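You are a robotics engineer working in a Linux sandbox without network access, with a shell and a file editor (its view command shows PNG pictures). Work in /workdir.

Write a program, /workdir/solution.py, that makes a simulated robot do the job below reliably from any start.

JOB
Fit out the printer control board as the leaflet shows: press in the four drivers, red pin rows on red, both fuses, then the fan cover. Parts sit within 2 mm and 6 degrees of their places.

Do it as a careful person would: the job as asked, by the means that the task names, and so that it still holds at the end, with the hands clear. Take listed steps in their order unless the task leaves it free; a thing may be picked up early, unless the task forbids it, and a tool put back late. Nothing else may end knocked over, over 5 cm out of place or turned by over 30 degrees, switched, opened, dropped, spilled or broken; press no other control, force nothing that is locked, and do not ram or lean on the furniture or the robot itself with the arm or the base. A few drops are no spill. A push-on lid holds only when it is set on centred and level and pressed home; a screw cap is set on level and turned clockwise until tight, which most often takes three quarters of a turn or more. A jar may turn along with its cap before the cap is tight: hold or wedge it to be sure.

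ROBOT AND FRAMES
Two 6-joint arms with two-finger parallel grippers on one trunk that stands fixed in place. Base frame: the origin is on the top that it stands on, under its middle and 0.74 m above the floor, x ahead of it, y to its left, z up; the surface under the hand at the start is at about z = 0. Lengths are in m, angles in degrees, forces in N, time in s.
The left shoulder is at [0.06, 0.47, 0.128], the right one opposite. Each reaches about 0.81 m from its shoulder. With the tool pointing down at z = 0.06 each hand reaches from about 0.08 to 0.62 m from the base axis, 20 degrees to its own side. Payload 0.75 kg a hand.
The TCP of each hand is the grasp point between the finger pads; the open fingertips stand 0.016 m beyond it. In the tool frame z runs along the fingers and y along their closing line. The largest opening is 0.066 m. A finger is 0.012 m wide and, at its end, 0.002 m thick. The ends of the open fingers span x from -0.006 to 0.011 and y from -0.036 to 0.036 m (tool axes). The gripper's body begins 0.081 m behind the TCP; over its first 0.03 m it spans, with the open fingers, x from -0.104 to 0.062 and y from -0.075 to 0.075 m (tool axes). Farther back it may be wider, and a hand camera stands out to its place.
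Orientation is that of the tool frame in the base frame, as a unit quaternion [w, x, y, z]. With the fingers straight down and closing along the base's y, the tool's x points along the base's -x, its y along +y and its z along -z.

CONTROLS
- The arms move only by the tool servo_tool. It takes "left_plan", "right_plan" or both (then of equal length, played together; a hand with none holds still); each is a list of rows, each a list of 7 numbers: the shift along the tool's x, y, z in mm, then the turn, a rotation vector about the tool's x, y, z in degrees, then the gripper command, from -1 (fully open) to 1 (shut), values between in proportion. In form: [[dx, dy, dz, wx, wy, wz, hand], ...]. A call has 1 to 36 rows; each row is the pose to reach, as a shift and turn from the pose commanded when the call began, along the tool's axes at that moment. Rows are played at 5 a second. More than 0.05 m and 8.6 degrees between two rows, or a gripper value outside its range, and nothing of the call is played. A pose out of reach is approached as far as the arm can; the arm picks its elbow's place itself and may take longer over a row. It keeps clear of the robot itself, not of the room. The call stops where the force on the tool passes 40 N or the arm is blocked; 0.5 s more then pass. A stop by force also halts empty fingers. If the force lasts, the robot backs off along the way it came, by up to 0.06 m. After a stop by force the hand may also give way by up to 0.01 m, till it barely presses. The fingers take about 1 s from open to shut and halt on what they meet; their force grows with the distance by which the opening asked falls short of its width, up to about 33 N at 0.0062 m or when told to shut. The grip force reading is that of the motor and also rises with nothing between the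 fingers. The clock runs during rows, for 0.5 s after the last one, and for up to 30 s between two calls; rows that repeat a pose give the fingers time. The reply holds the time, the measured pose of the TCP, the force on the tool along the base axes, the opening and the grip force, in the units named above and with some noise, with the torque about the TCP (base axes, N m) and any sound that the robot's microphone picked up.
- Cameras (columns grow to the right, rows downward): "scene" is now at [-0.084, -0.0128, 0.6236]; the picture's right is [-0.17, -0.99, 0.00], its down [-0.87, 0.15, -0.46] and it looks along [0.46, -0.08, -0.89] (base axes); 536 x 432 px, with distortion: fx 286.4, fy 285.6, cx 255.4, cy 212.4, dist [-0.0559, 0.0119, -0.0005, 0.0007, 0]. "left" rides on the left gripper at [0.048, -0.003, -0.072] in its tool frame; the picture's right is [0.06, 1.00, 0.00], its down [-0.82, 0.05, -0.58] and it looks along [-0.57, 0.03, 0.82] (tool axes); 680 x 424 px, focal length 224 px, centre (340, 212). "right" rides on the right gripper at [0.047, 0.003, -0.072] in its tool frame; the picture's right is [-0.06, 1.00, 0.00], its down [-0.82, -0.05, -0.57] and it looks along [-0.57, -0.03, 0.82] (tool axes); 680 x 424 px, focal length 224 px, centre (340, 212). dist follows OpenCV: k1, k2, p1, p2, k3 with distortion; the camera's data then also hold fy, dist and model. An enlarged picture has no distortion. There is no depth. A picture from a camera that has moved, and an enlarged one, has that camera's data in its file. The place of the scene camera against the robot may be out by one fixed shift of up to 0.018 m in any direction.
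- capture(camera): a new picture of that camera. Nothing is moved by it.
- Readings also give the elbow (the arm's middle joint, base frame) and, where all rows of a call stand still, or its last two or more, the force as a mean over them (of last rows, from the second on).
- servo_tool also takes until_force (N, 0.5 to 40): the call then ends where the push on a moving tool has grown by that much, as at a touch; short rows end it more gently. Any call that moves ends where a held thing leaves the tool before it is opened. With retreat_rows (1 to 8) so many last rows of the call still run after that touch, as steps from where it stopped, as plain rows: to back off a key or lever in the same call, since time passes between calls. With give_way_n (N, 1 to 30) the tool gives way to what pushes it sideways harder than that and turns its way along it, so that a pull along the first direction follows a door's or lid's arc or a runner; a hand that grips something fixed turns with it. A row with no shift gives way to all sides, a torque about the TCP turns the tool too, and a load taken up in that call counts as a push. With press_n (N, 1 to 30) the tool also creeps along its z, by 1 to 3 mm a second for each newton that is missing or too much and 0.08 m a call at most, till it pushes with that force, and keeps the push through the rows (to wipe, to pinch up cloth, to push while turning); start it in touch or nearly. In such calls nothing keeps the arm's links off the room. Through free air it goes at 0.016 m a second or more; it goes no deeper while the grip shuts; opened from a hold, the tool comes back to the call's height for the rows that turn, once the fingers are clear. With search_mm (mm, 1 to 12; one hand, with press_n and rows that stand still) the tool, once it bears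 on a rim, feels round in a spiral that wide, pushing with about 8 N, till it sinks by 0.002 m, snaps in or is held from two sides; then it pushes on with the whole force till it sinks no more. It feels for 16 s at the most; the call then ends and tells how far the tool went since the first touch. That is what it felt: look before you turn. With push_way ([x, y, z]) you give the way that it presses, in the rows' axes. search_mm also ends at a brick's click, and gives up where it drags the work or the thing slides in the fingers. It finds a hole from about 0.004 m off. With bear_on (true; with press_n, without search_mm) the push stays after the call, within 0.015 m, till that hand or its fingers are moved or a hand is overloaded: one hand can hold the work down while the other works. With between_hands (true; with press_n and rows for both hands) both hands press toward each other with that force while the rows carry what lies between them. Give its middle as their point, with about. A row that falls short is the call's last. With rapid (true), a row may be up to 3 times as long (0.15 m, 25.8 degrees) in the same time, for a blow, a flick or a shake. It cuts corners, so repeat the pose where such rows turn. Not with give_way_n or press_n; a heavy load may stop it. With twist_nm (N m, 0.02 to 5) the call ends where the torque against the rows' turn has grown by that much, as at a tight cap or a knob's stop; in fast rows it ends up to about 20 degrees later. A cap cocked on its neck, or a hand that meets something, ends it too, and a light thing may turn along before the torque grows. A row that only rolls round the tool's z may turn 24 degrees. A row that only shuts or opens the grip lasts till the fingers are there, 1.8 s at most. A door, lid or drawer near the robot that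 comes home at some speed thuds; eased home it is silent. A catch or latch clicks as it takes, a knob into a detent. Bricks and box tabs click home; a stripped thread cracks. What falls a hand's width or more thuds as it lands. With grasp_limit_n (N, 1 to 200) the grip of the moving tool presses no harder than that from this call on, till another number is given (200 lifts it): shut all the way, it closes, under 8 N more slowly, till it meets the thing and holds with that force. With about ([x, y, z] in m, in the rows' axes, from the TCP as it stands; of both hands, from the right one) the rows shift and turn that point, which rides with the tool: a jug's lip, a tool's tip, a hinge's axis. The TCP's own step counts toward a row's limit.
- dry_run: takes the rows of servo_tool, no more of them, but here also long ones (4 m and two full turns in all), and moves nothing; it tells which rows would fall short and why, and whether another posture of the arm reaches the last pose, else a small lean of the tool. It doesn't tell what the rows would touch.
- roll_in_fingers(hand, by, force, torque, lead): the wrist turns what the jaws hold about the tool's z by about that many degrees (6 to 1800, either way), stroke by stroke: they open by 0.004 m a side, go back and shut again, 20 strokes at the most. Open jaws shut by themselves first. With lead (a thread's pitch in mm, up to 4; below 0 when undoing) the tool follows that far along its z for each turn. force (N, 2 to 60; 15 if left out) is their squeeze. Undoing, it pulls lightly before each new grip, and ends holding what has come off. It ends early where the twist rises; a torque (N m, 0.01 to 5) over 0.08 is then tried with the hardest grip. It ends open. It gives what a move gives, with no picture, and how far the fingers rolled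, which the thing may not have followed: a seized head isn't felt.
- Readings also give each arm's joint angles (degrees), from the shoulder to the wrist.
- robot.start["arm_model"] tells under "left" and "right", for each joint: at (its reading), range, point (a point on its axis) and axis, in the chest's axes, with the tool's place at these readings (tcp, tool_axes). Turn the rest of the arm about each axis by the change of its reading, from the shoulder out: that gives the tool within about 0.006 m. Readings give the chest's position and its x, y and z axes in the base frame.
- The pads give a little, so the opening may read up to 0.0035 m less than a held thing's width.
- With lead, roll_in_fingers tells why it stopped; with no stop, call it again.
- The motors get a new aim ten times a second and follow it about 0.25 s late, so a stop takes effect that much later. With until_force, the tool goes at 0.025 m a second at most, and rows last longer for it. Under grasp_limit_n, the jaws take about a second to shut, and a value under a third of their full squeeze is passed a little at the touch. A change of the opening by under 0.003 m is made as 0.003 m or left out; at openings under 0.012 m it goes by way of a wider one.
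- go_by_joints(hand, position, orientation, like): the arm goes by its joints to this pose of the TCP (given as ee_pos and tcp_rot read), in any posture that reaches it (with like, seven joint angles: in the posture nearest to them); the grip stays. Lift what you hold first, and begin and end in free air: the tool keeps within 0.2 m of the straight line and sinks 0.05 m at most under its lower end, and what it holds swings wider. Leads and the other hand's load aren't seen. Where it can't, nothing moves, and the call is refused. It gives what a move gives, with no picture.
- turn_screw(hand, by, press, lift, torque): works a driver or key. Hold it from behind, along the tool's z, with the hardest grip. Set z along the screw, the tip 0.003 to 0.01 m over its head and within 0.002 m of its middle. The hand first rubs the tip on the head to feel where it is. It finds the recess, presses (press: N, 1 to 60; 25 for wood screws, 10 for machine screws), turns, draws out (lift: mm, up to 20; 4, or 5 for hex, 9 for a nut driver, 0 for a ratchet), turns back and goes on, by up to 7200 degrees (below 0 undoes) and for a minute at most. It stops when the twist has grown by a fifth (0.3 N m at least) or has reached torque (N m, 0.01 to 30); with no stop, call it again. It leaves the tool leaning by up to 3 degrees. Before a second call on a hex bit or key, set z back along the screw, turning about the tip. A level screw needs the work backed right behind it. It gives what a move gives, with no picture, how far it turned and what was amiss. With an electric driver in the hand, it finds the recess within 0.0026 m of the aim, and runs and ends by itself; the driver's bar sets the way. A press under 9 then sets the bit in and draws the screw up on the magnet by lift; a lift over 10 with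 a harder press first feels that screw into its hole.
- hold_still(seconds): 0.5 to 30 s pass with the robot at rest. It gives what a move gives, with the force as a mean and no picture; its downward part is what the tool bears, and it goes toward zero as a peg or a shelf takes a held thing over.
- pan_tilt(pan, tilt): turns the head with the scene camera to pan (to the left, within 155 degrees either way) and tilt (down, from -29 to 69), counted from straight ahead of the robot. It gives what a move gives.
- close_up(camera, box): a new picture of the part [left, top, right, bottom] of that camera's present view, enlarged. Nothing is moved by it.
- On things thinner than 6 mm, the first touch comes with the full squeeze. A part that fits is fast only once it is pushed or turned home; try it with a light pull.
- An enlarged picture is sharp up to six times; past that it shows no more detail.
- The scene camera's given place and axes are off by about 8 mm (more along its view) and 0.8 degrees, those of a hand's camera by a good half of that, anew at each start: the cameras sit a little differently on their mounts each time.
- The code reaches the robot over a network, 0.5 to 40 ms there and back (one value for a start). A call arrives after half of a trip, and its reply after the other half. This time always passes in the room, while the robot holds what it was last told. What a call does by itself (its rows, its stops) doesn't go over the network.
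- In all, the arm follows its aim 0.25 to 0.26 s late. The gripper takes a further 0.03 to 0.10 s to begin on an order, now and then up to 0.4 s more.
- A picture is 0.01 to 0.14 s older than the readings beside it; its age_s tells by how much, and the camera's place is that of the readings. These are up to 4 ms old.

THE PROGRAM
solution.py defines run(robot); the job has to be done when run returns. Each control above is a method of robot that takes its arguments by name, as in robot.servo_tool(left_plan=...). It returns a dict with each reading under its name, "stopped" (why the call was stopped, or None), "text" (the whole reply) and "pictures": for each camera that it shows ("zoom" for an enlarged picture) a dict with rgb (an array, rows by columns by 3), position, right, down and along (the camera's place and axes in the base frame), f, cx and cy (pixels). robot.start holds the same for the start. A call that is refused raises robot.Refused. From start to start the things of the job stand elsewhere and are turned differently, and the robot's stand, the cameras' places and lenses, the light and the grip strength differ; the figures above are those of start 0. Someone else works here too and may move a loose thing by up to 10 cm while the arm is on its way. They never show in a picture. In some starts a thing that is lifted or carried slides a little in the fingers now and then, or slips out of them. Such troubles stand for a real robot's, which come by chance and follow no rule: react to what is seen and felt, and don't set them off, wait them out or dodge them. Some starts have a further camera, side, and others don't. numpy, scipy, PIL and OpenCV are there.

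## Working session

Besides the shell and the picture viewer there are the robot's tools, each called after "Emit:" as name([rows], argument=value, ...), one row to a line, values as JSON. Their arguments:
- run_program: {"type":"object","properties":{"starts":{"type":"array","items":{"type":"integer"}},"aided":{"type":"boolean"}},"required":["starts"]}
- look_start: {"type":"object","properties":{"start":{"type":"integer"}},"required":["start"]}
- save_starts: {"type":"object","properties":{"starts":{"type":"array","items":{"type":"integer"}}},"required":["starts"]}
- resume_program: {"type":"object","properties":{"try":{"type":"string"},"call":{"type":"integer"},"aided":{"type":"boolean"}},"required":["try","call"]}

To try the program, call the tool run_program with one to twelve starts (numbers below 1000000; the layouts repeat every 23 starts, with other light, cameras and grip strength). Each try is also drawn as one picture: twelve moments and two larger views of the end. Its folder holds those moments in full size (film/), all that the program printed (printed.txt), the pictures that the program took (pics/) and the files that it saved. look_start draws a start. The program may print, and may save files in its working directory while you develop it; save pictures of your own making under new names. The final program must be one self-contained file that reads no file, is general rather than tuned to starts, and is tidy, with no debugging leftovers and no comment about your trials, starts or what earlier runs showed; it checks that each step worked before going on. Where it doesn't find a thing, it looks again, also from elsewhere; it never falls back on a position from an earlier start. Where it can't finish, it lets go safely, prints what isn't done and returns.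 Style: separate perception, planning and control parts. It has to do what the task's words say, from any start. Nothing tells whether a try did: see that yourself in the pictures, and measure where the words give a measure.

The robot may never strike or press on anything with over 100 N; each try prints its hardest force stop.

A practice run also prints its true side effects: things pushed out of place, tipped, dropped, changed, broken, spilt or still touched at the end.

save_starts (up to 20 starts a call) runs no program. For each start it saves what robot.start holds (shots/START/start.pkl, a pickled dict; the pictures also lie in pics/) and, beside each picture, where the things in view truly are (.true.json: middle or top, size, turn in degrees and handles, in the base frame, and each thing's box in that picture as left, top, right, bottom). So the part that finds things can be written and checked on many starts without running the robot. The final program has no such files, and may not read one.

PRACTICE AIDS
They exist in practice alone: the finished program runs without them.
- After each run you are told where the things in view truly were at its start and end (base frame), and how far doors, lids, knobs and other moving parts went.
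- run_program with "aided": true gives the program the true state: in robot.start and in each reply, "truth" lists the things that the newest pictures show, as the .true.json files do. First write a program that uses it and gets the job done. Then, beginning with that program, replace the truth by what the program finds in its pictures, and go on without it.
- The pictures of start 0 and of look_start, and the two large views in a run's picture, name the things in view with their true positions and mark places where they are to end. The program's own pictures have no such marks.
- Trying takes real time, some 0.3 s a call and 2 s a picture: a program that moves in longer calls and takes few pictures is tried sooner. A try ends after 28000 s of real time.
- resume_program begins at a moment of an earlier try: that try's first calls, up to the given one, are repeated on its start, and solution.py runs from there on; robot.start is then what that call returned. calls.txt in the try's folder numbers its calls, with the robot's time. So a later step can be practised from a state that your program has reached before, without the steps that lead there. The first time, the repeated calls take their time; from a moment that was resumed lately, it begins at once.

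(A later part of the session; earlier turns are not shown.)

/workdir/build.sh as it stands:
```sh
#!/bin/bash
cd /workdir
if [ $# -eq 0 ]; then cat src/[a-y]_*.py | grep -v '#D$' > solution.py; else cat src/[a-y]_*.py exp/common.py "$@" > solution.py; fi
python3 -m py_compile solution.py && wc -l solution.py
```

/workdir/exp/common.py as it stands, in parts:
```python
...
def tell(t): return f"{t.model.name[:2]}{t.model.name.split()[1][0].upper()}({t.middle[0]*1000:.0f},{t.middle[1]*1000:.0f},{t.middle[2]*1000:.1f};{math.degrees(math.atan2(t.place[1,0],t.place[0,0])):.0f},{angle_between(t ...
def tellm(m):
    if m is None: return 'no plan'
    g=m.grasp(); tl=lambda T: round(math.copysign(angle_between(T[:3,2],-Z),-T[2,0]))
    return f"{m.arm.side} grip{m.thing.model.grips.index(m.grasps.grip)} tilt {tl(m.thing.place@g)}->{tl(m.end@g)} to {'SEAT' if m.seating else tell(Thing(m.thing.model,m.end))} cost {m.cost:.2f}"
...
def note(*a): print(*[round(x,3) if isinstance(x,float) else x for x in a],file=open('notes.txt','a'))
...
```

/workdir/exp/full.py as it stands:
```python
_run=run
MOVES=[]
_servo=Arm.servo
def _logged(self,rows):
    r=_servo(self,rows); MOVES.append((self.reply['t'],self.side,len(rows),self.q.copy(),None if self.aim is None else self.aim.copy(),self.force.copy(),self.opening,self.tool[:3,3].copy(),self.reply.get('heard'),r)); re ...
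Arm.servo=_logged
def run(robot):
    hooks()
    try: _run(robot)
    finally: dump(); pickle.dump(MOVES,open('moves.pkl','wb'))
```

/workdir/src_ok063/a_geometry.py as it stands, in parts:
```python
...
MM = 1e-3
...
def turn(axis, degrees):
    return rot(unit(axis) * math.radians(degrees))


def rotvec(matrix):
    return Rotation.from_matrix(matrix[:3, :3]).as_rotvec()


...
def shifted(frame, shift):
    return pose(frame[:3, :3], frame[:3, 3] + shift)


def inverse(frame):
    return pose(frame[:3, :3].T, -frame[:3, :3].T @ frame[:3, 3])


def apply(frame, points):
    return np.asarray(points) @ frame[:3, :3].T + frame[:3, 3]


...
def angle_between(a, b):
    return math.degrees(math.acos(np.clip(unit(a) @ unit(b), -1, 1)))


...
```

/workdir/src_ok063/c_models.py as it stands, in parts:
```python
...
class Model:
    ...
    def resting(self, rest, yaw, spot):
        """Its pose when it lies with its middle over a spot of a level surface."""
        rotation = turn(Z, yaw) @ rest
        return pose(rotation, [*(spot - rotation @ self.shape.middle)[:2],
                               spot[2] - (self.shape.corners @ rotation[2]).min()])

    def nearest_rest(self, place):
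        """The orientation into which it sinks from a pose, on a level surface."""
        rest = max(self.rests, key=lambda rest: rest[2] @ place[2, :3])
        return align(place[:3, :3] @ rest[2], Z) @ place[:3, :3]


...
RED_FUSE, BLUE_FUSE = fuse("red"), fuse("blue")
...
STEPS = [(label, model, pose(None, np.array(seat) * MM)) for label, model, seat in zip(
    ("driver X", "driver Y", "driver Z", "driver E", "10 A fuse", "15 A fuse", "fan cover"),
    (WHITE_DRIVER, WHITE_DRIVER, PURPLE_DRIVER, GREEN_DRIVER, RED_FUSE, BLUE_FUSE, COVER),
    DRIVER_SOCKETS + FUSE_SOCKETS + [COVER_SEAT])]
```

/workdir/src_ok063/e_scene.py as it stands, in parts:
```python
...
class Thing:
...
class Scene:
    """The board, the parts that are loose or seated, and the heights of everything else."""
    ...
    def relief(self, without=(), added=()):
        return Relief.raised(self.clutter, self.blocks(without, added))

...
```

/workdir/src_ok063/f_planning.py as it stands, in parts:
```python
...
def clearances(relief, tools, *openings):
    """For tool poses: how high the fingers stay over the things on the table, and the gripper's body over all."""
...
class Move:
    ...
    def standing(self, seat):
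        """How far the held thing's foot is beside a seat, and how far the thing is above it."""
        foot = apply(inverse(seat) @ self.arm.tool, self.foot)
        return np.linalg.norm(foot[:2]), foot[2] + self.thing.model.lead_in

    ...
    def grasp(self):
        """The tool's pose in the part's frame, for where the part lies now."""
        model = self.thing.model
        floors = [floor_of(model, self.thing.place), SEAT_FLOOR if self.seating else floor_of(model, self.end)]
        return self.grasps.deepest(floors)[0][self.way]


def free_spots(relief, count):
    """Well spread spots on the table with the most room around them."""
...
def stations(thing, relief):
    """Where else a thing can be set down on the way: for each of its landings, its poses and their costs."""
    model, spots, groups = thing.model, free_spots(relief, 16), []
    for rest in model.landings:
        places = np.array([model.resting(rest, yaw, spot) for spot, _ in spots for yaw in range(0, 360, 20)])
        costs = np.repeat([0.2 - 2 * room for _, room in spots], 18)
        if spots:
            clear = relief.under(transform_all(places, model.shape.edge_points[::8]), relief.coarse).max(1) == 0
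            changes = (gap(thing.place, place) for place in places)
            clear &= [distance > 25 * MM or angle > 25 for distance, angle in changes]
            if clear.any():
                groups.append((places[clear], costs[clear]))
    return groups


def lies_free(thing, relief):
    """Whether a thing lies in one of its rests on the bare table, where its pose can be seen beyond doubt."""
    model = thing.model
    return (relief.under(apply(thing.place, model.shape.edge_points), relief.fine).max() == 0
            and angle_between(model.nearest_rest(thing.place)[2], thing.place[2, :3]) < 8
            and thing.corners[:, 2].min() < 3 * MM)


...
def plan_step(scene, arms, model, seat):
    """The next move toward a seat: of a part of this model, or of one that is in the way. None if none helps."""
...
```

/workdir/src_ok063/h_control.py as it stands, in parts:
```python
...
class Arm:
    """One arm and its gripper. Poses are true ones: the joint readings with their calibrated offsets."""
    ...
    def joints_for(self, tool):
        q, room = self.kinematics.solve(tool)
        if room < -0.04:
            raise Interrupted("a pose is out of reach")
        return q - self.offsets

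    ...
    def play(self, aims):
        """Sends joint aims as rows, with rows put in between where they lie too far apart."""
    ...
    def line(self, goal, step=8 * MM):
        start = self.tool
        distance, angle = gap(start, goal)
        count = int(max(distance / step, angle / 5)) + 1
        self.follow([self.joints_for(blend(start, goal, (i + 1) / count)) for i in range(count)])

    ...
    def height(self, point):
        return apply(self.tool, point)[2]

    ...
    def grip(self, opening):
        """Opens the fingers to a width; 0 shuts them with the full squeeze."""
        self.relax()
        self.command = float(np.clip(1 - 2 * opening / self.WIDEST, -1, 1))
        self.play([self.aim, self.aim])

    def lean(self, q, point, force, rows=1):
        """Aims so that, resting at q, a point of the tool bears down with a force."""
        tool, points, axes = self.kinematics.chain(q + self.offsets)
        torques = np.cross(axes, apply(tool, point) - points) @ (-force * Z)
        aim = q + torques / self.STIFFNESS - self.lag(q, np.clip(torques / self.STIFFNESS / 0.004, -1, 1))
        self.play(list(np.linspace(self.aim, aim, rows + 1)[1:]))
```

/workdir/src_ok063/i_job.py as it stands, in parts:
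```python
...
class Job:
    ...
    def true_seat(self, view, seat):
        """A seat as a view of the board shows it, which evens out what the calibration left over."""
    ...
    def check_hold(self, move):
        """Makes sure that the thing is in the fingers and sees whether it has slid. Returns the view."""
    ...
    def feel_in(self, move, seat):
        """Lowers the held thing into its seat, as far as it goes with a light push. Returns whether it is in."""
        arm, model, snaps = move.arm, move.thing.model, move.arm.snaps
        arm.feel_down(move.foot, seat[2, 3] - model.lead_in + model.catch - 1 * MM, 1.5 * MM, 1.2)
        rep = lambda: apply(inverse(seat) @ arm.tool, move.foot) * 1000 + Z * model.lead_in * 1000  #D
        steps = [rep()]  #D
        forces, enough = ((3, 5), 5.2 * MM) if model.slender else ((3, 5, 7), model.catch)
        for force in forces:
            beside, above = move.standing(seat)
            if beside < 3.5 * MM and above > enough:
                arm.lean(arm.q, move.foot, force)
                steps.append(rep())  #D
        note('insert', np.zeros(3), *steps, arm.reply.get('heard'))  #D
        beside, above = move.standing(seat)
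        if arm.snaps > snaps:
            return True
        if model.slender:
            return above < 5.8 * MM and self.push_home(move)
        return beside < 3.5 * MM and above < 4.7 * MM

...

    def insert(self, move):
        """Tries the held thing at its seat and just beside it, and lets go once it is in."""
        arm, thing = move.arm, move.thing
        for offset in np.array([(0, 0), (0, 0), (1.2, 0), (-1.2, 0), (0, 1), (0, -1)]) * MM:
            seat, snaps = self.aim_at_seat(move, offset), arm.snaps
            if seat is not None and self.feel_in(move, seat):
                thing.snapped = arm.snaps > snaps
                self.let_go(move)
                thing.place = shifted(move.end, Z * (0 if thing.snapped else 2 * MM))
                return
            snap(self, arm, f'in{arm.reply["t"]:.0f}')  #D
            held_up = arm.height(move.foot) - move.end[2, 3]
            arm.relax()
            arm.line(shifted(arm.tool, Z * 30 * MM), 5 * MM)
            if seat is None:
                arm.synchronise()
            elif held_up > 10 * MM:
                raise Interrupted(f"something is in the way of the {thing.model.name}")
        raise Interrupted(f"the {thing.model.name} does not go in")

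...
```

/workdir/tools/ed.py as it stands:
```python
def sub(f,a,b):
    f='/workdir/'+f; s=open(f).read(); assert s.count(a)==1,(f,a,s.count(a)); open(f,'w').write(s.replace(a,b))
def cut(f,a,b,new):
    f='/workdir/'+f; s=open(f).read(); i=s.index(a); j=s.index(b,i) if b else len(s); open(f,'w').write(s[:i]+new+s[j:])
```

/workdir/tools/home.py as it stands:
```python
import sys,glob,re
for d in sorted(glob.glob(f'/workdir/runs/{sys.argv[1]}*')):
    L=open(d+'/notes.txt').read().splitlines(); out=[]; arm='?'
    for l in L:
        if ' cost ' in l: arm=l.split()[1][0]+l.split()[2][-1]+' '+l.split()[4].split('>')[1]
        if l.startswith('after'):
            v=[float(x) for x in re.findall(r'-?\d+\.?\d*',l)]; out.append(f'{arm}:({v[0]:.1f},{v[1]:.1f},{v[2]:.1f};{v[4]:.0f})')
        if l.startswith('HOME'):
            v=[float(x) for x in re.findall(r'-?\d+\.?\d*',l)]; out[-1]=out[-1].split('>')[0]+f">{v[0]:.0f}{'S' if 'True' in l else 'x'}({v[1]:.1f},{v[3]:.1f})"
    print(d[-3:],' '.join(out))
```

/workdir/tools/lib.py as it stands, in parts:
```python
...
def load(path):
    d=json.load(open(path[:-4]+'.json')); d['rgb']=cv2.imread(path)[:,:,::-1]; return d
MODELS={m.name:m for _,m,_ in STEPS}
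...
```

```bash
cd /workdir && python3 - <<'EOF'
exec(open('/workdir/tools/ed.py').read())
sub('src/h_control.py','''        self.play(list(np.linspace(self.aim, aim, rows + 1)[1:]))
''','''        self.play(list(np.linspace(self.aim, aim, rows + 1)[1:]))

    def lean_plumb(self, start, point, force, lead):
        """Bears down with a point that is about to sink by lead, and keeps it right under where it was at a start."""
        sunk = apply(start, point)[2] - self.height(point)
        self.lean(self.joints_for(shifted(start, -Z * (sunk + lead))), point, force)
''')
cut('src/i_job.py','''        forces, enough = ((3, 5), 5.2 * MM)''','''    def insert(self, move):''','''        start, (forces, enough) = arm.tool, ((2.5, 4.5), 5.2 * MM) if model.slender else ((3, 5, 7), model.catch)
        for force in forces:
            beside, above = move.standing(seat)
            if beside < 3.5 * MM and above > enough:
                arm.lean_plumb(start, move.foot, force, 1 * MM * model.slender)
                steps.append(rep())  #D
        note('insert', np.zeros(3), *steps, arm.reply.get('heard'))  #D
        beside, above = move.standing(seat)
        if arm.snaps > snaps:
            return True
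        if model.slender:
            return above < 5.8 * MM and self.push_home(move, start)
        return beside < 3.5 * MM and above < 4.7 * MM

    def push_home(self, move, start):
        """Pushes a slender thing home while it is held, as it would tip if let go half in. Returns whether it went."""
        arm, snaps = move.arm, move.arm.snaps
        seat = self.true_seat(self.check_hold(move), move.end)
        beside, above = move.standing(seat)
        note('after', (apply(arm.tool, move.foot) - seat[:3, 3]) * 1000 + Z * 6.5, np.degrees(rotvec(inverse(seat) @ arm.tool @ move.held)))  #D
        if beside > 2.8 * MM or not 1 * MM < above < 5.7 * MM or angle_between((arm.tool @ move.held)[:3, 2], Z) > 7:
            return False
        foot = apply(arm.tool, move.foot)
        for force in range(5, 16, 2):
            arm.lean_plumb(start, move.foot, force, np.clip(move.standing(seat)[1], 1 * MM, 2 * MM))
            moved = apply(arm.tool, move.foot) - foot
            note('HOME', force, arm.snaps > snaps, moved * 1000, arm.force, arm.reply['t'])  #D
            skidding = np.linalg.norm(moved[:2]) > np.clip(-1.5 * moved[2], 2.5 * MM, 4.5 * MM)
            if arm.snaps > snaps or skidding or above + moved[2] < -2 * MM:
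                break
        return arm.snaps > snaps

''')
sub('src/f_planning.py','''    """Where else a thing can be set down on the way: for each of its landings, its poses and their costs."""
    model, spots, groups = thing.model, free_spots(relief, 16), []
    for rest in model.landings:
''','''    """Where else a thing can be set down on the way: for each of its landings, its poses and their costs.

    One that does not lie free may also be set down the same way up as it lies.
    """
    model, spots, groups = thing.model, free_spots(relief, 16), []
    same = model.nearest_rest(thing.place)
    unusual = not lies_free(thing, relief) and all(angle_between(same[2], rest[2]) > 20 for rest in model.landings)
    for rest in model.landings + [same] * unusual:
''')
EOF
cat tools/ed.py; grep -n "def insert" -B3 -A2 src/i_job.py; cat > exp/fuses.py <<'EOF'
_open=Job.open_steps
Job.open_steps=lambda self: [s for s in _open(self) if 'fuse' in s[0]]
_home=Job.push_home
def _ph(self,move,start):
    r=_home(self,move,start)
    if r:
        h=move.held
        try: self.check_hold(move); note('SLID',(apply(move.held,move.thing.model.shape.middle)-apply(h,move.thing.model.shape.middle))*1000,np.degrees(rotvec(move.held@inverse(h))))
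        except Interrupted: note('SLID unseen')
    return r
Job.push_home=_ph
EOF
./build.sh exp/fuses.py exp/full.py
```

```text
def sub(f,a,b):
    f='/workdir/'+f; s=open(f).read(); assert s.count(a)==1,(f,a,s.count(a)); open(f,'w').write(s.replace(a,b))
def cut(f,a,b,new):
    f='/workdir/'+f; s=open(f).read(); i=s.index(a); j=s.index(b,i) if b else len(s); open(f,'w').write(s[:i]+new+s[j:])
315-                break
316-        return arm.snaps > snaps
317-
318:    def insert(self, move):
319-        """Tries the held thing at its seat and just beside it, and lets go once it is in."""
320-        arm, thing = move.arm, move.thing
2392 solution.py
```

Emit:
run_program(starts=[310,302,308,215,210,219,213,218])

```text
start 310: the program ran to its end; ended at 457 s after 400 calls; force stops 0; side effects: none; picture: runs/066_start310/film.png
truly, at the start (base frame, m): white motor driver middle [0.443, 0.037, 0.008], turned -15.0 degrees; white motor driver middle [0.332, -0.248, 0.008], turned 2.0 degrees; purple motor driver middle [0.18, -0.122, 0.008], turned -105.0 degrees; green motor driver middle [0.312, -0.16, 0.008], turned -14.0 degrees; red blade fuse middle [0.421, -0.217, 0.002], turned -106.0 degrees; blue blade fuse middle [0.205, -0.056, 0.002], turned 33.0 degrees; fan cover middle [0.129, 0.017, 0.024], turned -105.0 degrees; fuse holder middle [0.235, -0.148, 0.006], turned -90.0 degrees; yellow air duct middle [0.364, 0.281, 0.011], turned -90.0 degrees; control board leaflet middle [0.597, 0.115, 0.133], turned -86.0 degrees; green air duct middle [0.42, 0.291, 0.011], turned -90.0 degrees; fan shroud middle [0.39, 0.36, 0.023], turned -90.0 degrees; carriage front plate middle [0.27, 0.375, 0.014], turned -90.0 degrees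; hot end middle [0.403, 0.425, 0.011], turned -90.0 degrees; hot end clamp middle [0.425, 0.49, 0.013], turned -90.0 degrees
truly, at the end (base frame, m): white motor driver middle [0.443, 0.037, 0.008], turned -15.0 degrees; white motor driver middle [0.332, -0.248, 0.008], turned 2.0 degrees; purple motor driver middle [0.18, -0.122, 0.008], turned -105.0 degrees; green motor driver middle [0.312, -0.16, 0.008], turned -14.0 degrees; red blade fuse middle [0.276, 0.065, 0.022], turned -90.0 degrees; blue blade fuse middle [0.276, 0.025, 0.022], turned 90.0 degrees; fan cover middle [0.129, 0.017, 0.024], turned -105.0 degrees; carriage front plate middle [0.27, 0.375, 0.014], turned -90.0 degrees; wheel spacer middle [0.217, 0.499, 0.005], turned 90.0 degrees; fan shroud middle [0.39, 0.36, 0.023], turned -90.0 degrees; hot end middle [0.403, 0.425, 0.011], turned -90.0 degrees; wheel spacer middle [0.217, 0.543, 0.005], turned 90.0 degrees; carriage back plate middle [0.31, 0.565, 0.027], turned -90.0 degrees; hot end clamp middle [0.425, 0.49, 0.013], turned -90.0 degrees; yellow air duct middle [0.364, 0.281, 0.011], turned -90.0 degrees; wheel spacer middle [0.217, 0.587, 0.005], turned 90.0 degrees
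All parts are pressed home.

start 302: the program ran to its end; ended at 361 s after 331 calls; force stops 0; side effects: none; picture: runs/066_start302/film.png
truly, at the start (base frame, m): white motor driver middle [0.223, -0.111, 0.008], turned 71.0 degrees; white motor driver middle [0.36, -0.209, 0.008], turned 7.0 degrees; purple motor driver middle [0.398, -0.023, 0.008], turned -105.0 degrees; green motor driver middle [0.221, -0.276, 0.008], turned -83.0 degrees; red blade fuse middle [0.427, -0.147, 0.002], turned -61.0 degrees; blue blade fuse middle [0.148, -0.136, 0.002], turned 0.0 degrees; fan cover middle [0.206, 0.16, 0.024], turned 20.0 degrees; fuse holder middle [0.235, -0.198, 0.006], turned -90.0 degrees; yellow air duct middle [0.364, 0.231, 0.011], turned -90.0 degrees; green air duct middle [0.42, 0.241, 0.011], turned -90.0 degrees; fan shroud middle [0.39, 0.31, 0.023], turned -90.0 degrees; control board leaflet middle [0.574, -0.142, 0.133], turned -82.0 degrees; carriage front plate middle [0.27, 0.325, 0.014], turned -90.0 degrees; hot end middle [0.403, 0.375, 0.011], turned -90.0 degrees; hot end clamp middle [0.425, 0.44, 0.013], turned -90.0 degrees; wheel spacer middle [0.217, 0.449, 0.005], turned 90.0 degrees
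truly, at the end (base frame, m): white motor driver middle [0.223, -0.111, 0.008], turned 71.0 degrees; white motor driver middle [0.36, -0.209, 0.008], turned 7.0 degrees; purple motor driver middle [0.398, -0.023, 0.008], turned -105.0 degrees; green motor driver middle [0.221, -0.276, 0.008], turned -83.0 degrees; red blade fuse middle [0.276, 0.015, 0.022], turned 90.0 degrees; blue blade fuse middle [0.276, -0.025, 0.022], turned 90.0 degrees; fan cover middle [0.206, 0.16, 0.024], turned 20.0 degrees; wheel spacer middle [0.217, 0.449, 0.005], turned 90.0 degrees; wheel spacer middle [0.217, 0.493, 0.005], turned 90.0 degrees; carriage front plate middle [0.27, 0.325, 0.014], turned -90.0 degrees; carriage back plate middle [0.31, 0.515, 0.027], turned -90.0 degrees; wheel spacer middle [0.217, 0.537, 0.005], turned 90.0 degrees; hot end middle [0.403, 0.375, 0.011], turned -90.0 degrees; hot end clamp middle [0.425, 0.44, 0.013], turned -90.0 degrees; fan shroud middle [0.39, 0.31, 0.023], turned -90.0 degrees; wheel spacer middle [0.217, 0.581, 0.005], turned 90.0 degrees
All parts are pressed home.

start 308: the program ran to its end; ended at 350 s after 323 calls; force stops 0; side effects: none; picture: runs/066_start308/film.png
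truly, at the start (base frame, m): white motor driver middle [0.111, -0.152, 0.008], turned 112.0 degrees; white motor driver middle [0.412, -0.282, 0.008], turned 27.0 degrees; purple motor driver middle [0.209, -0.153, 0.008], turned -50.0 degrees; green motor driver middle [0.304, -0.397, 0.008], turned -35.0 degrees; red blade fuse middle [0.172, -0.076, 0.002], turned -58.0 degrees; blue blade fuse middle [0.331, 0.041, 0.002], turned -94.0 degrees; fan cover middle [0.177, 0.049, 0.024], turned -6.0 degrees; yellow air duct middle [0.364, 0.131, 0.011], turned -90.0 degrees; green air duct middle [0.42, 0.141, 0.011], turned -90.0 degrees; fuse holder middle [0.235, -0.298, 0.006], turned -90.0 degrees; fan shroud middle [0.39, 0.21, 0.023], turned -90.0 degrees; carriage front plate middle [0.27, 0.225, 0.014], turned -90.0 degrees; control board leaflet middle [0.579, -0.158, 0.133], turned -92.0 degrees; hot end middle [0.403, 0.275, 0.011], turned -90.0 degrees; wheel spacer middle [0.217, 0.349, 0.005], turned 90.0 degrees; hot end clamp middle [0.425, 0.34, 0.013], turned -90.0 degrees
truly, at the end (base frame, m): white motor driver middle [0.111, -0.152, 0.008], turned 112.0 degrees; white motor driver middle [0.412, -0.282, 0.008], turned 27.0 degrees; purple motor driver middle [0.209, -0.153, 0.008], turned -50.0 degrees; green motor driver middle [0.304, -0.397, 0.008], turned -35.0 degrees; red blade fuse middle [0.276, -0.085, 0.022], turned 90.0 degrees; blue blade fuse middle [0.276, -0.125, 0.022], turned -90.0 degrees; fan cover middle [0.177, 0.049, 0.024], turned -6.0 degrees; carriage back plate middle [0.31, 0.415, 0.027], turned -90.0 degrees; wheel spacer middle [0.217, 0.437, 0.005], turned 90.0 degrees; wheel spacer middle [0.217, 0.393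, 0.005], turned 90.0 degrees; wheel spacer middle [0.217, 0.481, 0.005], turned 90.0 degrees; wheel spacer middle [0.217, 0.349, 0.005], turned 90.0 degrees; fuse holder middle [0.235, -0.298, 0.006], turned -90.0 degrees; carriage wheel middle [0.281, 0.55, 0.005], turned 90.0 degrees; thumb nut middle [0.337, 0.55, 0.007], turned 90.0 degrees; carriage wheel middle [0.225, 0.55, 0.005], turned 90.0 degrees
All parts are pressed home.

start 215: the program ran to its end; ended at 396 s after 362 calls; force stops 0; side effects: none; picture: runs/066_start215/film.png
truly, at the start (base frame, m): white motor driver middle [0.34, -0.32, 0.008], turned -102.0 degrees; white motor driver middle [0.136, -0.319, 0.008], turned 4.0 degrees; purple motor driver middle [0.197, -0.324, 0.008], turned 8.0 degrees; green motor driver middle [0.329, -0.229, 0.008], turned -83.0 degrees; red blade fuse middle [0.131, -0.24, 0.002], turned 20.0 degrees; blue blade fuse middle [0.173, -0.079, 0.002], turned 66.0 degrees; fan cover middle [0.248, 0.12, 0.024], turned 160.0 degrees; hot end fan middle [0.425, 0.465, 0.005], turned -90.0 degrees; hot end clamp middle [0.425, 0.39, 0.013], turned -90.0 degrees; carriage back plate middle [0.31, 0.465, 0.027], turned -90.0 degrees; fan guard middle [0.425, 0.537, 0.004], turned -90.0 degrees; thumb nut middle [0.39, 0.6, 0.007], turned 90.0 degrees; print head leaflet middle [0.619, 0.465, 0.133], turned -90.0 degrees; hot end middle [0.403, 0.325, 0.011], turned -90.0 degrees; thumb nut middle [0.337, 0.6, 0.007], turned 90.0 degrees; fuse holder middle [0.235, -0.248, 0.006], turned -90.0 degrees
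truly, at the end (base frame, m): white motor driver middle [0.34, -0.32, 0.008], turned -102.0 degrees; white motor driver middle [0.136, -0.319, 0.008], turned 4.0 degrees; purple motor driver middle [0.197, -0.324, 0.008], turned 8.0 degrees; green motor driver middle [0.329, -0.229, 0.008], turned -83.0 degrees; red blade fuse middle [0.276, -0.035, 0.022], turned 90.0 degrees; blue blade fuse middle [0.276, -0.075, 0.022], turned 89.0 degrees; fan cover middle [0.248, 0.12, 0.024], turned 160.0 degrees; carriage back plate middle [0.31, 0.465, 0.027], turned -90.0 degrees; wheel spacer middle [0.217, 0.399, 0.005], turned 90.0 degrees; wheel spacer middle [0.217, 0.443, 0.005], turned 90.0 degrees; wheel spacer middle [0.217, 0.487, 0.005], turned 90.0 degrees; carriage front plate middle [0.27, 0.275, 0.014], turned -90.0 degrees; hot end clamp middle [0.425, 0.39, 0.013], turned -90.0 degrees; hot end middle [0.403, 0.325, 0.011], turned -90.0 degrees; hot end fan middle [0.425, 0.465, 0.005], turned -90.0 degrees; fuse holder middle [0.235, -0.248, 0.006], turned -90.0 degrees
Looking again: the blue fuse is not where it was
All parts are pressed home.

start 210: the program ran to its end; ended at 361 s after 325 calls; force stops 0; side effects: none; picture: runs/066_start210/film.png
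truly, at the start (base frame, m): white motor driver middle [0.223, -0.111, 0.008], turned 71.0 degrees; white motor driver middle [0.36, -0.209, 0.008], turned 7.0 degrees; purple motor driver middle [0.398, -0.023, 0.008], turned -105.0 degrees; green motor driver middle [0.221, -0.276, 0.008], turned -83.0 degrees; red blade fuse middle [0.427, -0.147, 0.002], turned -61.0 degrees; blue blade fuse middle [0.148, -0.136, 0.002], turned 0.0 degrees; fan cover middle [0.206, 0.16, 0.024], turned 20.0 degrees; yellow air duct middle [0.364, 0.231, 0.011], turned -90.0 degrees; green air duct middle [0.42, 0.241, 0.011], turned -90.0 degrees; fuse holder middle [0.235, -0.198, 0.006], turned -90.0 degrees; fan shroud middle [0.39, 0.31, 0.023], turned -90.0 degrees; carriage front plate middle [0.27, 0.325, 0.014], turned -90.0 degrees; control board leaflet middle [0.574, -0.142, 0.133], turned -82.0 degrees; hot end middle [0.403, 0.375, 0.011], turned -90.0 degrees; hot end clamp middle [0.425, 0.44, 0.013], turned -90.0 degrees
truly, at the end (base frame, m): white motor driver middle [0.223, -0.111, 0.008], turned 71.0 degrees; white motor driver middle [0.36, -0.209, 0.008], turned 7.0 degrees; purple motor driver middle [0.398, -0.023, 0.008], turned -105.0 degrees; green motor driver middle [0.221, -0.276, 0.008], turned -83.0 degrees; red blade fuse middle [0.276, 0.015, 0.022], turned 90.0 degrees; blue blade fuse middle [0.276, -0.025, 0.022], turned 90.0 degrees; fan cover middle [0.206, 0.16, 0.024], turned 20.0 degrees; carriage front plate middle [0.27, 0.325, 0.014], turned -90.0 degrees; carriage back plate middle [0.31, 0.515, 0.027], turned -90.0 degrees; hot end middle [0.403, 0.375, 0.011], turned -90.0 degrees; hot end clamp middle [0.425, 0.44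, 0.013], turned -90.0 degrees; fan shroud middle [0.39, 0.31, 0.023], turned -90.0 degrees; hot end fan middle [0.425, 0.515, 0.005], turned -90.0 degrees; yellow air duct middle [0.364, 0.231, 0.011], turned -90.0 degrees; fuse holder middle [0.235, -0.198, 0.006], turned -90.0 degrees; carriage wheel middle [0.281, 0.65, 0.005], turned 90.0 degrees
All parts are pressed home.

start 219: the program ran to its end; ended at 353 s after 318 calls; force stops 0; side effects: none; picture: runs/066_start219/film.png
truly, at the start (base frame, m): white motor driver middle [0.316, -0.26, 0.008], turned 131.0 degrees; white motor driver middle [0.138, -0.076, 0.008], turned 77.0 degrees; purple motor driver middle [0.458, -0.179, 0.008], turned -154.0 degrees; green motor driver middle [0.065, -0.12, 0.008], turned -178.0 degrees; red blade fuse middle [0.477, -0.112, 0.002], turned -79.0 degrees; blue blade fuse middle [0.181, -0.211, 0.002], turned -152.0 degrees; fan cover middle [0.271, 0.048, 0.029], turned 29.0 degrees; yellow air duct middle [0.364, 0.231, 0.011], turned -90.0 degrees; green air duct middle [0.42, 0.241, 0.011], turned -90.0 degrees; control board leaflet middle [0.612, -0.084, 0.133], turned -90.0 degrees; fuse holder middle [0.235, -0.198, 0.006], turned -90.0 degrees; fan shroud middle [0.39, 0.31, 0.023], turned -90.0 degrees; carriage front plate middle [0.27, 0.325, 0.014], turned -90.0 degrees; hot end middle [0.403, 0.375, 0.011], turned -90.0 degrees
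truly, at the end (base frame, m): white motor driver middle [0.316, -0.26, 0.008], turned 131.0 degrees; white motor driver middle [0.138, -0.076, 0.008], turned 77.0 degrees; purple motor driver middle [0.458, -0.179, 0.008], turned -154.0 degrees; green motor driver middle [0.065, -0.12, 0.008], turned -178.0 degrees; red blade fuse middle [0.276, 0.015, 0.022], turned 90.0 degrees; blue blade fuse middle [0.276, -0.025, 0.022], turned 90.0 degrees; fan cover middle [0.15, 0.183, 0.029], turned 90.0 degrees; wheel spacer middle [0.217, 0.449, 0.005], turned 90.0 degrees; wheel spacer middle [0.217, 0.493, 0.005], turned 90.0 degrees; carriage back plate middle [0.31, 0.515, 0.027], turned -90.0 degrees; carriage front plate middle [0.27, 0.325, 0.014], turned -90.0 degrees; wheel spacer middle [0.217, 0.537, 0.005], turned 90.0 degrees; hot end middle [0.403, 0.375, 0.011], turned -90.0 degrees; hot end clamp middle [0.425, 0.44, 0.013], turned -90.0 degrees; fan shroud middle [0.39, 0.31, 0.023], turned -90.0 degrees; wheel spacer middle [0.217, 0.581, 0.005], turned 90.0 degrees
All parts are pressed home.

start 213: the program ran to its end; ended at 306 s after 285 calls; force stops 0; side effects: none; picture: runs/066_start213/film.png
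truly, at the start (base frame, m): white motor driver middle [0.317, -0.173, 0.008], turned -134.0 degrees; white motor driver middle [0.395, -0.279, 0.008], turned -34.0 degrees; purple motor driver middle [0.187, -0.107, 0.008], turned -49.0 degrees; green motor driver middle [0.383, -0.198, 0.008], turned 88.0 degrees; red blade fuse middle [0.141, -0.193, 0.002], turned -176.0 degrees; blue blade fuse middle [0.309, 0.115, 0.002], turned 35.0 degrees; fan cover middle [0.192, 0.118, 0.024], turned -173.0 degrees; control board leaflet middle [0.582, -0.043, 0.133], turned -93.0 degrees; yellow air duct middle [0.364, 0.231, 0.011], turned -90.0 degrees; green air duct middle [0.42, 0.241, 0.011], turned -90.0 degrees; fuse holder middle [0.235, -0.198, 0.006], turned -90.0 degrees; fan shroud middle [0.39, 0.31, 0.023], turned -90.0 degrees; carriage front plate middle [0.27, 0.325, 0.014], turned -90.0 degrees; hot end middle [0.403, 0.375, 0.011], turned -90.0 degrees
truly, at the end (base frame, m): white motor driver middle [0.317, -0.173, 0.008], turned -134.0 degrees; white motor driver middle [0.395, -0.279, 0.008], turned -34.0 degrees; purple motor driver middle [0.187, -0.107, 0.008], turned -49.0 degrees; green motor driver middle [0.383, -0.198, 0.008], turned 88.0 degrees; red blade fuse middle [0.276, 0.015, 0.022], turned 90.0 degrees; blue blade fuse middle [0.276, -0.025, 0.022], turned 90.0 degrees; fan cover middle [0.192, 0.118, 0.024], turned -173.0 degrees; wheel spacer middle [0.217, 0.449, 0.005], turned 90.0 degrees; carriage front plate middle [0.27, 0.325, 0.014], turned -90.0 degrees; wheel spacer middle [0.217, 0.493, 0.005], turned 90.0 degrees; carriage back plate middle [0.31, 0.515, 0.027], turned -90.0 degrees; wheel spacer middle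 [0.217, 0.537, 0.005], turned 90.0 degrees; hot end middle [0.403, 0.375, 0.011], turned -90.0 degrees; hot end clamp middle [0.425, 0.44, 0.013], turned -90.0 degrees; fan shroud middle [0.39, 0.31, 0.023], turned -90.0 degrees; wheel spacer middle [0.217, 0.581, 0.005], turned 90.0 degrees
All parts are pressed home.

start 218: the program ran to its end; ended at 361 s after 321 calls; force stops 0; side effects: none; picture: runs/066_start218/film.png
truly, at the start (base frame, m): white motor driver middle [0.443, 0.037, 0.008], turned -15.0 degrees; white motor driver middle [0.332, -0.248, 0.008], turned 2.0 degrees; green motor driver middle [0.312, -0.16, 0.008], turned -14.0 degrees; red blade fuse middle [0.421, -0.217, 0.002], turned -106.0 degrees; fan cover middle [0.129, 0.017, 0.024], turned -105.0 degrees; fuse holder middle [0.235, -0.148, 0.006], turned -90.0 degrees; yellow air duct middle [0.364, 0.281, 0.011], turned -90.0 degrees; green air duct middle [0.42, 0.291, 0.011], turned -90.0 degrees; control board leaflet middle [0.597, 0.115, 0.133], turned -86.0 degrees; fan shroud middle [0.39, 0.36, 0.023], turned -90.0 degrees; carriage front plate middle [0.27, 0.375, 0.014], turned -90.0 degrees; hot end middle [0.403, 0.425, 0.011], turned -90.0 degrees; hot end clamp middle [0.425, 0.49, 0.013], turned -90.0 degrees
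truly, at the end (base frame, m): white motor driver middle [0.443, 0.037, 0.008], turned -15.0 degrees; white motor driver middle [0.332, -0.248, 0.008], turned 2.0 degrees; green motor driver middle [0.312, -0.16, 0.008], turned -14.0 degrees; red blade fuse middle [0.276, 0.065, 0.022], turned -90.0 degrees; blue blade fuse middle [0.276, 0.025, 0.022], turned 90.0 degrees; fan cover middle [0.129, 0.017, 0.024], turned -105.0 degrees; carriage front plate middle [0.27, 0.375, 0.014], turned -90.0 degrees; fan shroud middle [0.39, 0.36, 0.023], turned -90.0 degrees; hot end middle [0.403, 0.425, 0.011], turned -90.0 degrees; carriage back plate middle [0.31, 0.565, 0.027], turned -90.0 degrees; hot end clamp middle [0.425, 0.49, 0.013], turned -90.0 degrees; green air duct middle [0.42, 0.291, 0.011], turned -90.0 degrees; hot end fan middle [0.425, 0.565, 0.005], turned -90.0 degrees; fan guard middle [0.425, 0.637, 0.004], turned -90.0 degrees; fuse holder middle [0.235, -0.148, 0.006], turned -90.0 degrees; print head leaflet middle [0.619, 0.565, 0.133], turned -90.0 degrees
All parts are pressed home.
```

```bash
cd /workdir && python3 tools/home.py 066; for d in runs/066*; do echo ${d: -3}; grep -E "^(insert|HOME|SLID|TROUBLE)" $d/notes.txt | sed 's/insert \[0. 0. 0.\]/I/; s/  */ /g' | awk '/^HOME/{printf "H%s%s %s %s %s;",$2,substr($3,1,1),$4,$5,$6; next}{print}' | cut -c1-200; done
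```

```text
210 r0 56:(-0.4,-0.2,3.8;-1)>7S(-2.1,-4.3) r0 44:(0.1,-0.3,4.5;1)>7S(-2.1,-3.2)
213 r0 44:(-0.3,0.1,3.7;1)>7S(-2.7,-3.6) r0 44:(-0.8,0.0,4.2;1)>7S(-2.1,-3.9)
215 r0 44:(0.3,-0.3,5.2;0)>7S(-2.8,-5.6) r0 52:(-0.6,-0.0,4.0;-1)>7S(-1.7,-4.2)
218 l0 48:(1.2,0.2,4.1;1)>5S(0.0,-2.8) r0 52:(-0.1,0.1,5.2;-0)>7S(-1.9,-5.4)
219 r0 48:(-1.1,0.0,4.1;-1)>7S(-0.9,-4.4) r0 48:(0.2,0.2,4.1;1)>7S(-2.5,-4.3)
302 r0 56:(-0.5,0.4,5.0;-1)>7S(-1.4,-5.2) r0 44:(0.3,-0.1,4.9;0)>7S(-2.0,-4.9)
308 r0 44:(-0.6,0.3,5.7;2)>9S(-2.5,-6.6) r0 44:(0.7,-0.4,4.1;-0)>5S(0.3,-2.8)
310 l0 48:(-0.1,0.1,4.2;0)>5S(0.5,-3.2) r0 52:(-0.0,0.1,4.6;-0)>7S(-1.9,-4.8)
210
I [0.17 0.14 6.17] [0.42 0.28 5.24] [0.36 0.11 3.8 ] None
H5F [-0.05 0. -0.45];H7T [-2.13 0.01 -4.32];SLID [-1.27 0.11 0.72] [-0.04 -9.53 0.26]
I [ 0.34 -0.05 6.57] [0.22 0.06 5.72] [ 0.21 -0.19 4.56] None
H5F [-0.05 0.1 -0.14];H7T [-2.07 0.22 -3.17];SLID [-0.53 0.09 0.12] [-0.08 -1.18 0.72]
213
I [-0.16 0.25 5.56] [-0.26 0.27 5.56] [-0.32 0.33 3.56] None
H5F [-0.06 0.06 -0.03];H7T [-2.69 0.1 -3.57];SLID [-1.19 0.11 0.59] [-0.05 -7.16 0.14]
I [-0.47 0.3 5.63] [-0.52 0.16 5.48] [-0.65 0.22 3.62] None
H5F [-0.29 -0.23 -0.92];H7T [-2.08 -0.15 -3.92];SLID [-0.42 0.05 0.09] [-0.02 -1.01 0.43]
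215
I [ 0.21 -0.07 5.42] [ 0.25 -0.14 5. ] None
H5F [-0.17 0.03 -1.46];H7T [-2.79 -0.14 -5.63];SLID [-1.51 0.08 0.27] [ -0.02 -10.24 0.13]
TROUBLE 259.8 the blue fuse is not where it was
I [ 0.3 -0.23 5.6 ] [ 0.3 -0.15 5.4 ] [ 0.59 -0.05 3.8 ] None
H5F [-0.05 -0.04 -0.22];H7T [-1.68 -0.04 -4.2;SLID [-0.41 0.05 -0.13] [-0.02 -0.86 0.07]
218
I [-1.03 -0.01 6.01] [-1.04 -0.15 5.68] [-1.2 -0.16 3.86] None
H5T [ 0.03 -0.23;SLID [-0.06 0.01 0.08] [-0. -0.55 -0. ]
I [-0.03 0. 5.21] [-0.03 -0.01 4.99] None
H5F [-0.78 0.07 -1.79];H7T [-1.87 0.14 -5.36];SLID [-0.33 0.07 0.14] [-0.05 -0.7 0.31]
219
I [ 0.54 -0.28 5.98] [ 0.81 -0.14 6.07] [ 0.69 -0.21 3.85] None
H5F [-0.05 -0. -0.22];H7T [-0.94 0.31 -4.36];SLID [-0.15 0.04 -0.1 ] [ 0. -0.18 0.01]
I [0.19 0.16 5.96] [0.18 0.22 5.77] [0.08 0.33 4.1 ] None
H5F [-0. 0.09 -0.4;H7T [-2.53 -0.11 -4.29];SLID [-1.39 0.12 0.57] [ -0.07 -10.23 0.57]
302
I [ 0.33 -0.35 5.29] [ 0.36 -0.54 4.66] None
H5F [-0.08 0.03 -1.14];H7T [-1.37 -0.39 -5.25];SLID [-0.2 0.08 0.05] [-0.01 0.02 0.09]
I [ 0.37 -0.05 5.21] [ 0.25 -0.08 5. ] None
H5F [ 0.15 0.07;H7T [-1.96 0.1 -4.87];SLID [-0.88 0.01 0.15] [-0.02 -7.57 -0.01]
308
I [0.16 0.33 8.27] [-0.19 -0.04 6.68] [-0.04 0.1 5.58] None
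H5F [-0.44 -0.03 -0.96];H7F [-1.17 -0.09 -3.87];H9T [-2.51 -0.01 -6.56];SLID [-1.57 0.04 0.69] [-0. -8.13 -0.04]
I [ 0.88 -0.09 6.08] [0.79 0.14 5.44] [ 0.92 -0.22 4.04] None
H5T [ 0.34 0.16;SLID [-0.11 0.03 0.02] [-0.02 -0.36 0.36]
310
I [-0.57 -0.22 5.58] [-0.61 -0.24 5.35] [-0.68 -0.17 3.81] None
H5T [ 0.46 0.12;SLID [-0.1 0.01 0. ] [ 0.03 -0.18 -0.29]
I [-0.22 0.32 5.5 ] [-0.2 0.28 4.47] None
H5F [-0.32 0.01 -1.26];H7T [-1.92 0.03 -4.79];SLID [-0.34 0.07 0.07] [-0.02 -1.02 0.18]
```

```bash
cd /workdir && python3 - <<'EOF'
exec(open('/workdir/tools/ed.py').read())
sub('src/i_job.py','''        for force in range(5, 16, 2):
            arm.lean_plumb(start, move.foot, force, np.clip(move.standing(seat)[1], 1 * MM, 2 * MM))''','''        for force in range(4, 15, 2):
            arm.lean_plumb(start, move.foot, force, np.clip(move.standing(seat)[1], 1.5 * MM, 3 * MM))''')
EOF
cat > dev/dump1.py <<'EOF'
exec(open('/workdir/tools/lib.py').read())
D=pickle.load(open(glob.glob('/workdir/runs/063_start241/scene*.pkl')[0],'rb'))
R=type('R',(),dict(start=D['start']))
arms=[]
for side,off,room in D['arms']:
    a=Arm(R,side); a.offsets=off; a.elbow_room=room; arms.append(a)
def scene_with(place,model=BLUE_FUSE):
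    sc=Scene(D['board'],D['pillars']); sc.clutter=D['clutter'].astype(np.float32)
    sc.seated=[Thing(m,sc.board@s,True) for _,m,s in STEPS[:5]]
    sc.loose=[Thing(MODELS[n],p) for n,p in D['loose'] if n=='fan cover']+[Thing(model,place)]
    return sc
if __name__=='__main__':
    for rest,yaw,spot in ((turn(X,180),2,(0.264,-0.012,0.0106)),(turn(X,87),2,(0.264,-0.012,0.0106)),(turn(Y,87),0,(0.275,-0.008,0.0106)),(turn(Y,87),90,(0.275,-0.005,0.0106))):
        sc=scene_with(BLUE_FUSE.resting(rest,yaw,np.array(spot)))
        t=time.time(); m=plan_step(sc,arms,BLUE_FUSE,sc.board@STEPS[5][2]); print(tell(sc.loose[-1]),tellm(m),round(time.time()-t,1), m and clearances(sc.relief([m.thing]),m.thing.place@m.grasp(),m.grasps.opening))
EOF
python3 dev/dump1.py
```

```text
blF(264,-12,20.0;2,180) right grip1 tilt 0->0 to blF(280,-380,9.4;2,180) cost 6.83 3.5 (np.float64(0.0005000003114342677), np.float64(0.07299999815799002))
blF(264,-12,19.7;2,87) left grip1 tilt 5->5 to blF(150,210,9.1;-98,87) cost 5.28 3.4 (np.float64(0.00037760775933918383), np.float64(0.06225420375676509))
blF(275,-8,12.8;0,87) right grip2 tilt -3->-3 to blF(280,-380,2.2;60,87) cost 6.34 2.2 (np.float64(0.0005000003114342712), np.float64(0.07534195706595409))
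blF(275,-5,12.8;90,87) right grip0 tilt 1->1 to blF(280,-380,2.2;0,87) cost 4.18 2.2 (np.float64(0.0005000003114342746), np.float64(0.0726257050155421))
```

```bash
cd /workdir && cat > exp/drop3.py <<'EOF'
_open=Job.open_steps
Job.open_steps=lambda self: [s for s in _open(self) if 'fuse' in s[0]]
_insert=Job.insert
DROPPED={}
_rng=np.random.default_rng(int(time.time()*1000)%100000)
def _drop(self,move):
    name=move.thing.model.name
    if DROPPED.get(name,0)<3:
        DROPPED[name]=DROPPED.get(name,0)+1
        arm=move.arm
        shift=np.array([_rng.normal(0,0.006),_rng.normal(0,0.014),-_rng.uniform(0,0.025)])
        try: arm.line(shifted(arm.tool,shift))
        except Interrupted: pass
        arm.grip(arm.WIDEST); arm.grip(0)
        note('DROPPED',name,shift*1000)
        self.troubles_back=True
    return _insert(self,move)
Job.insert=_drop
TROUBLES=10
EOF
./build.sh exp/drop3.py exp/full.py
```

```text
2400 solution.py
```

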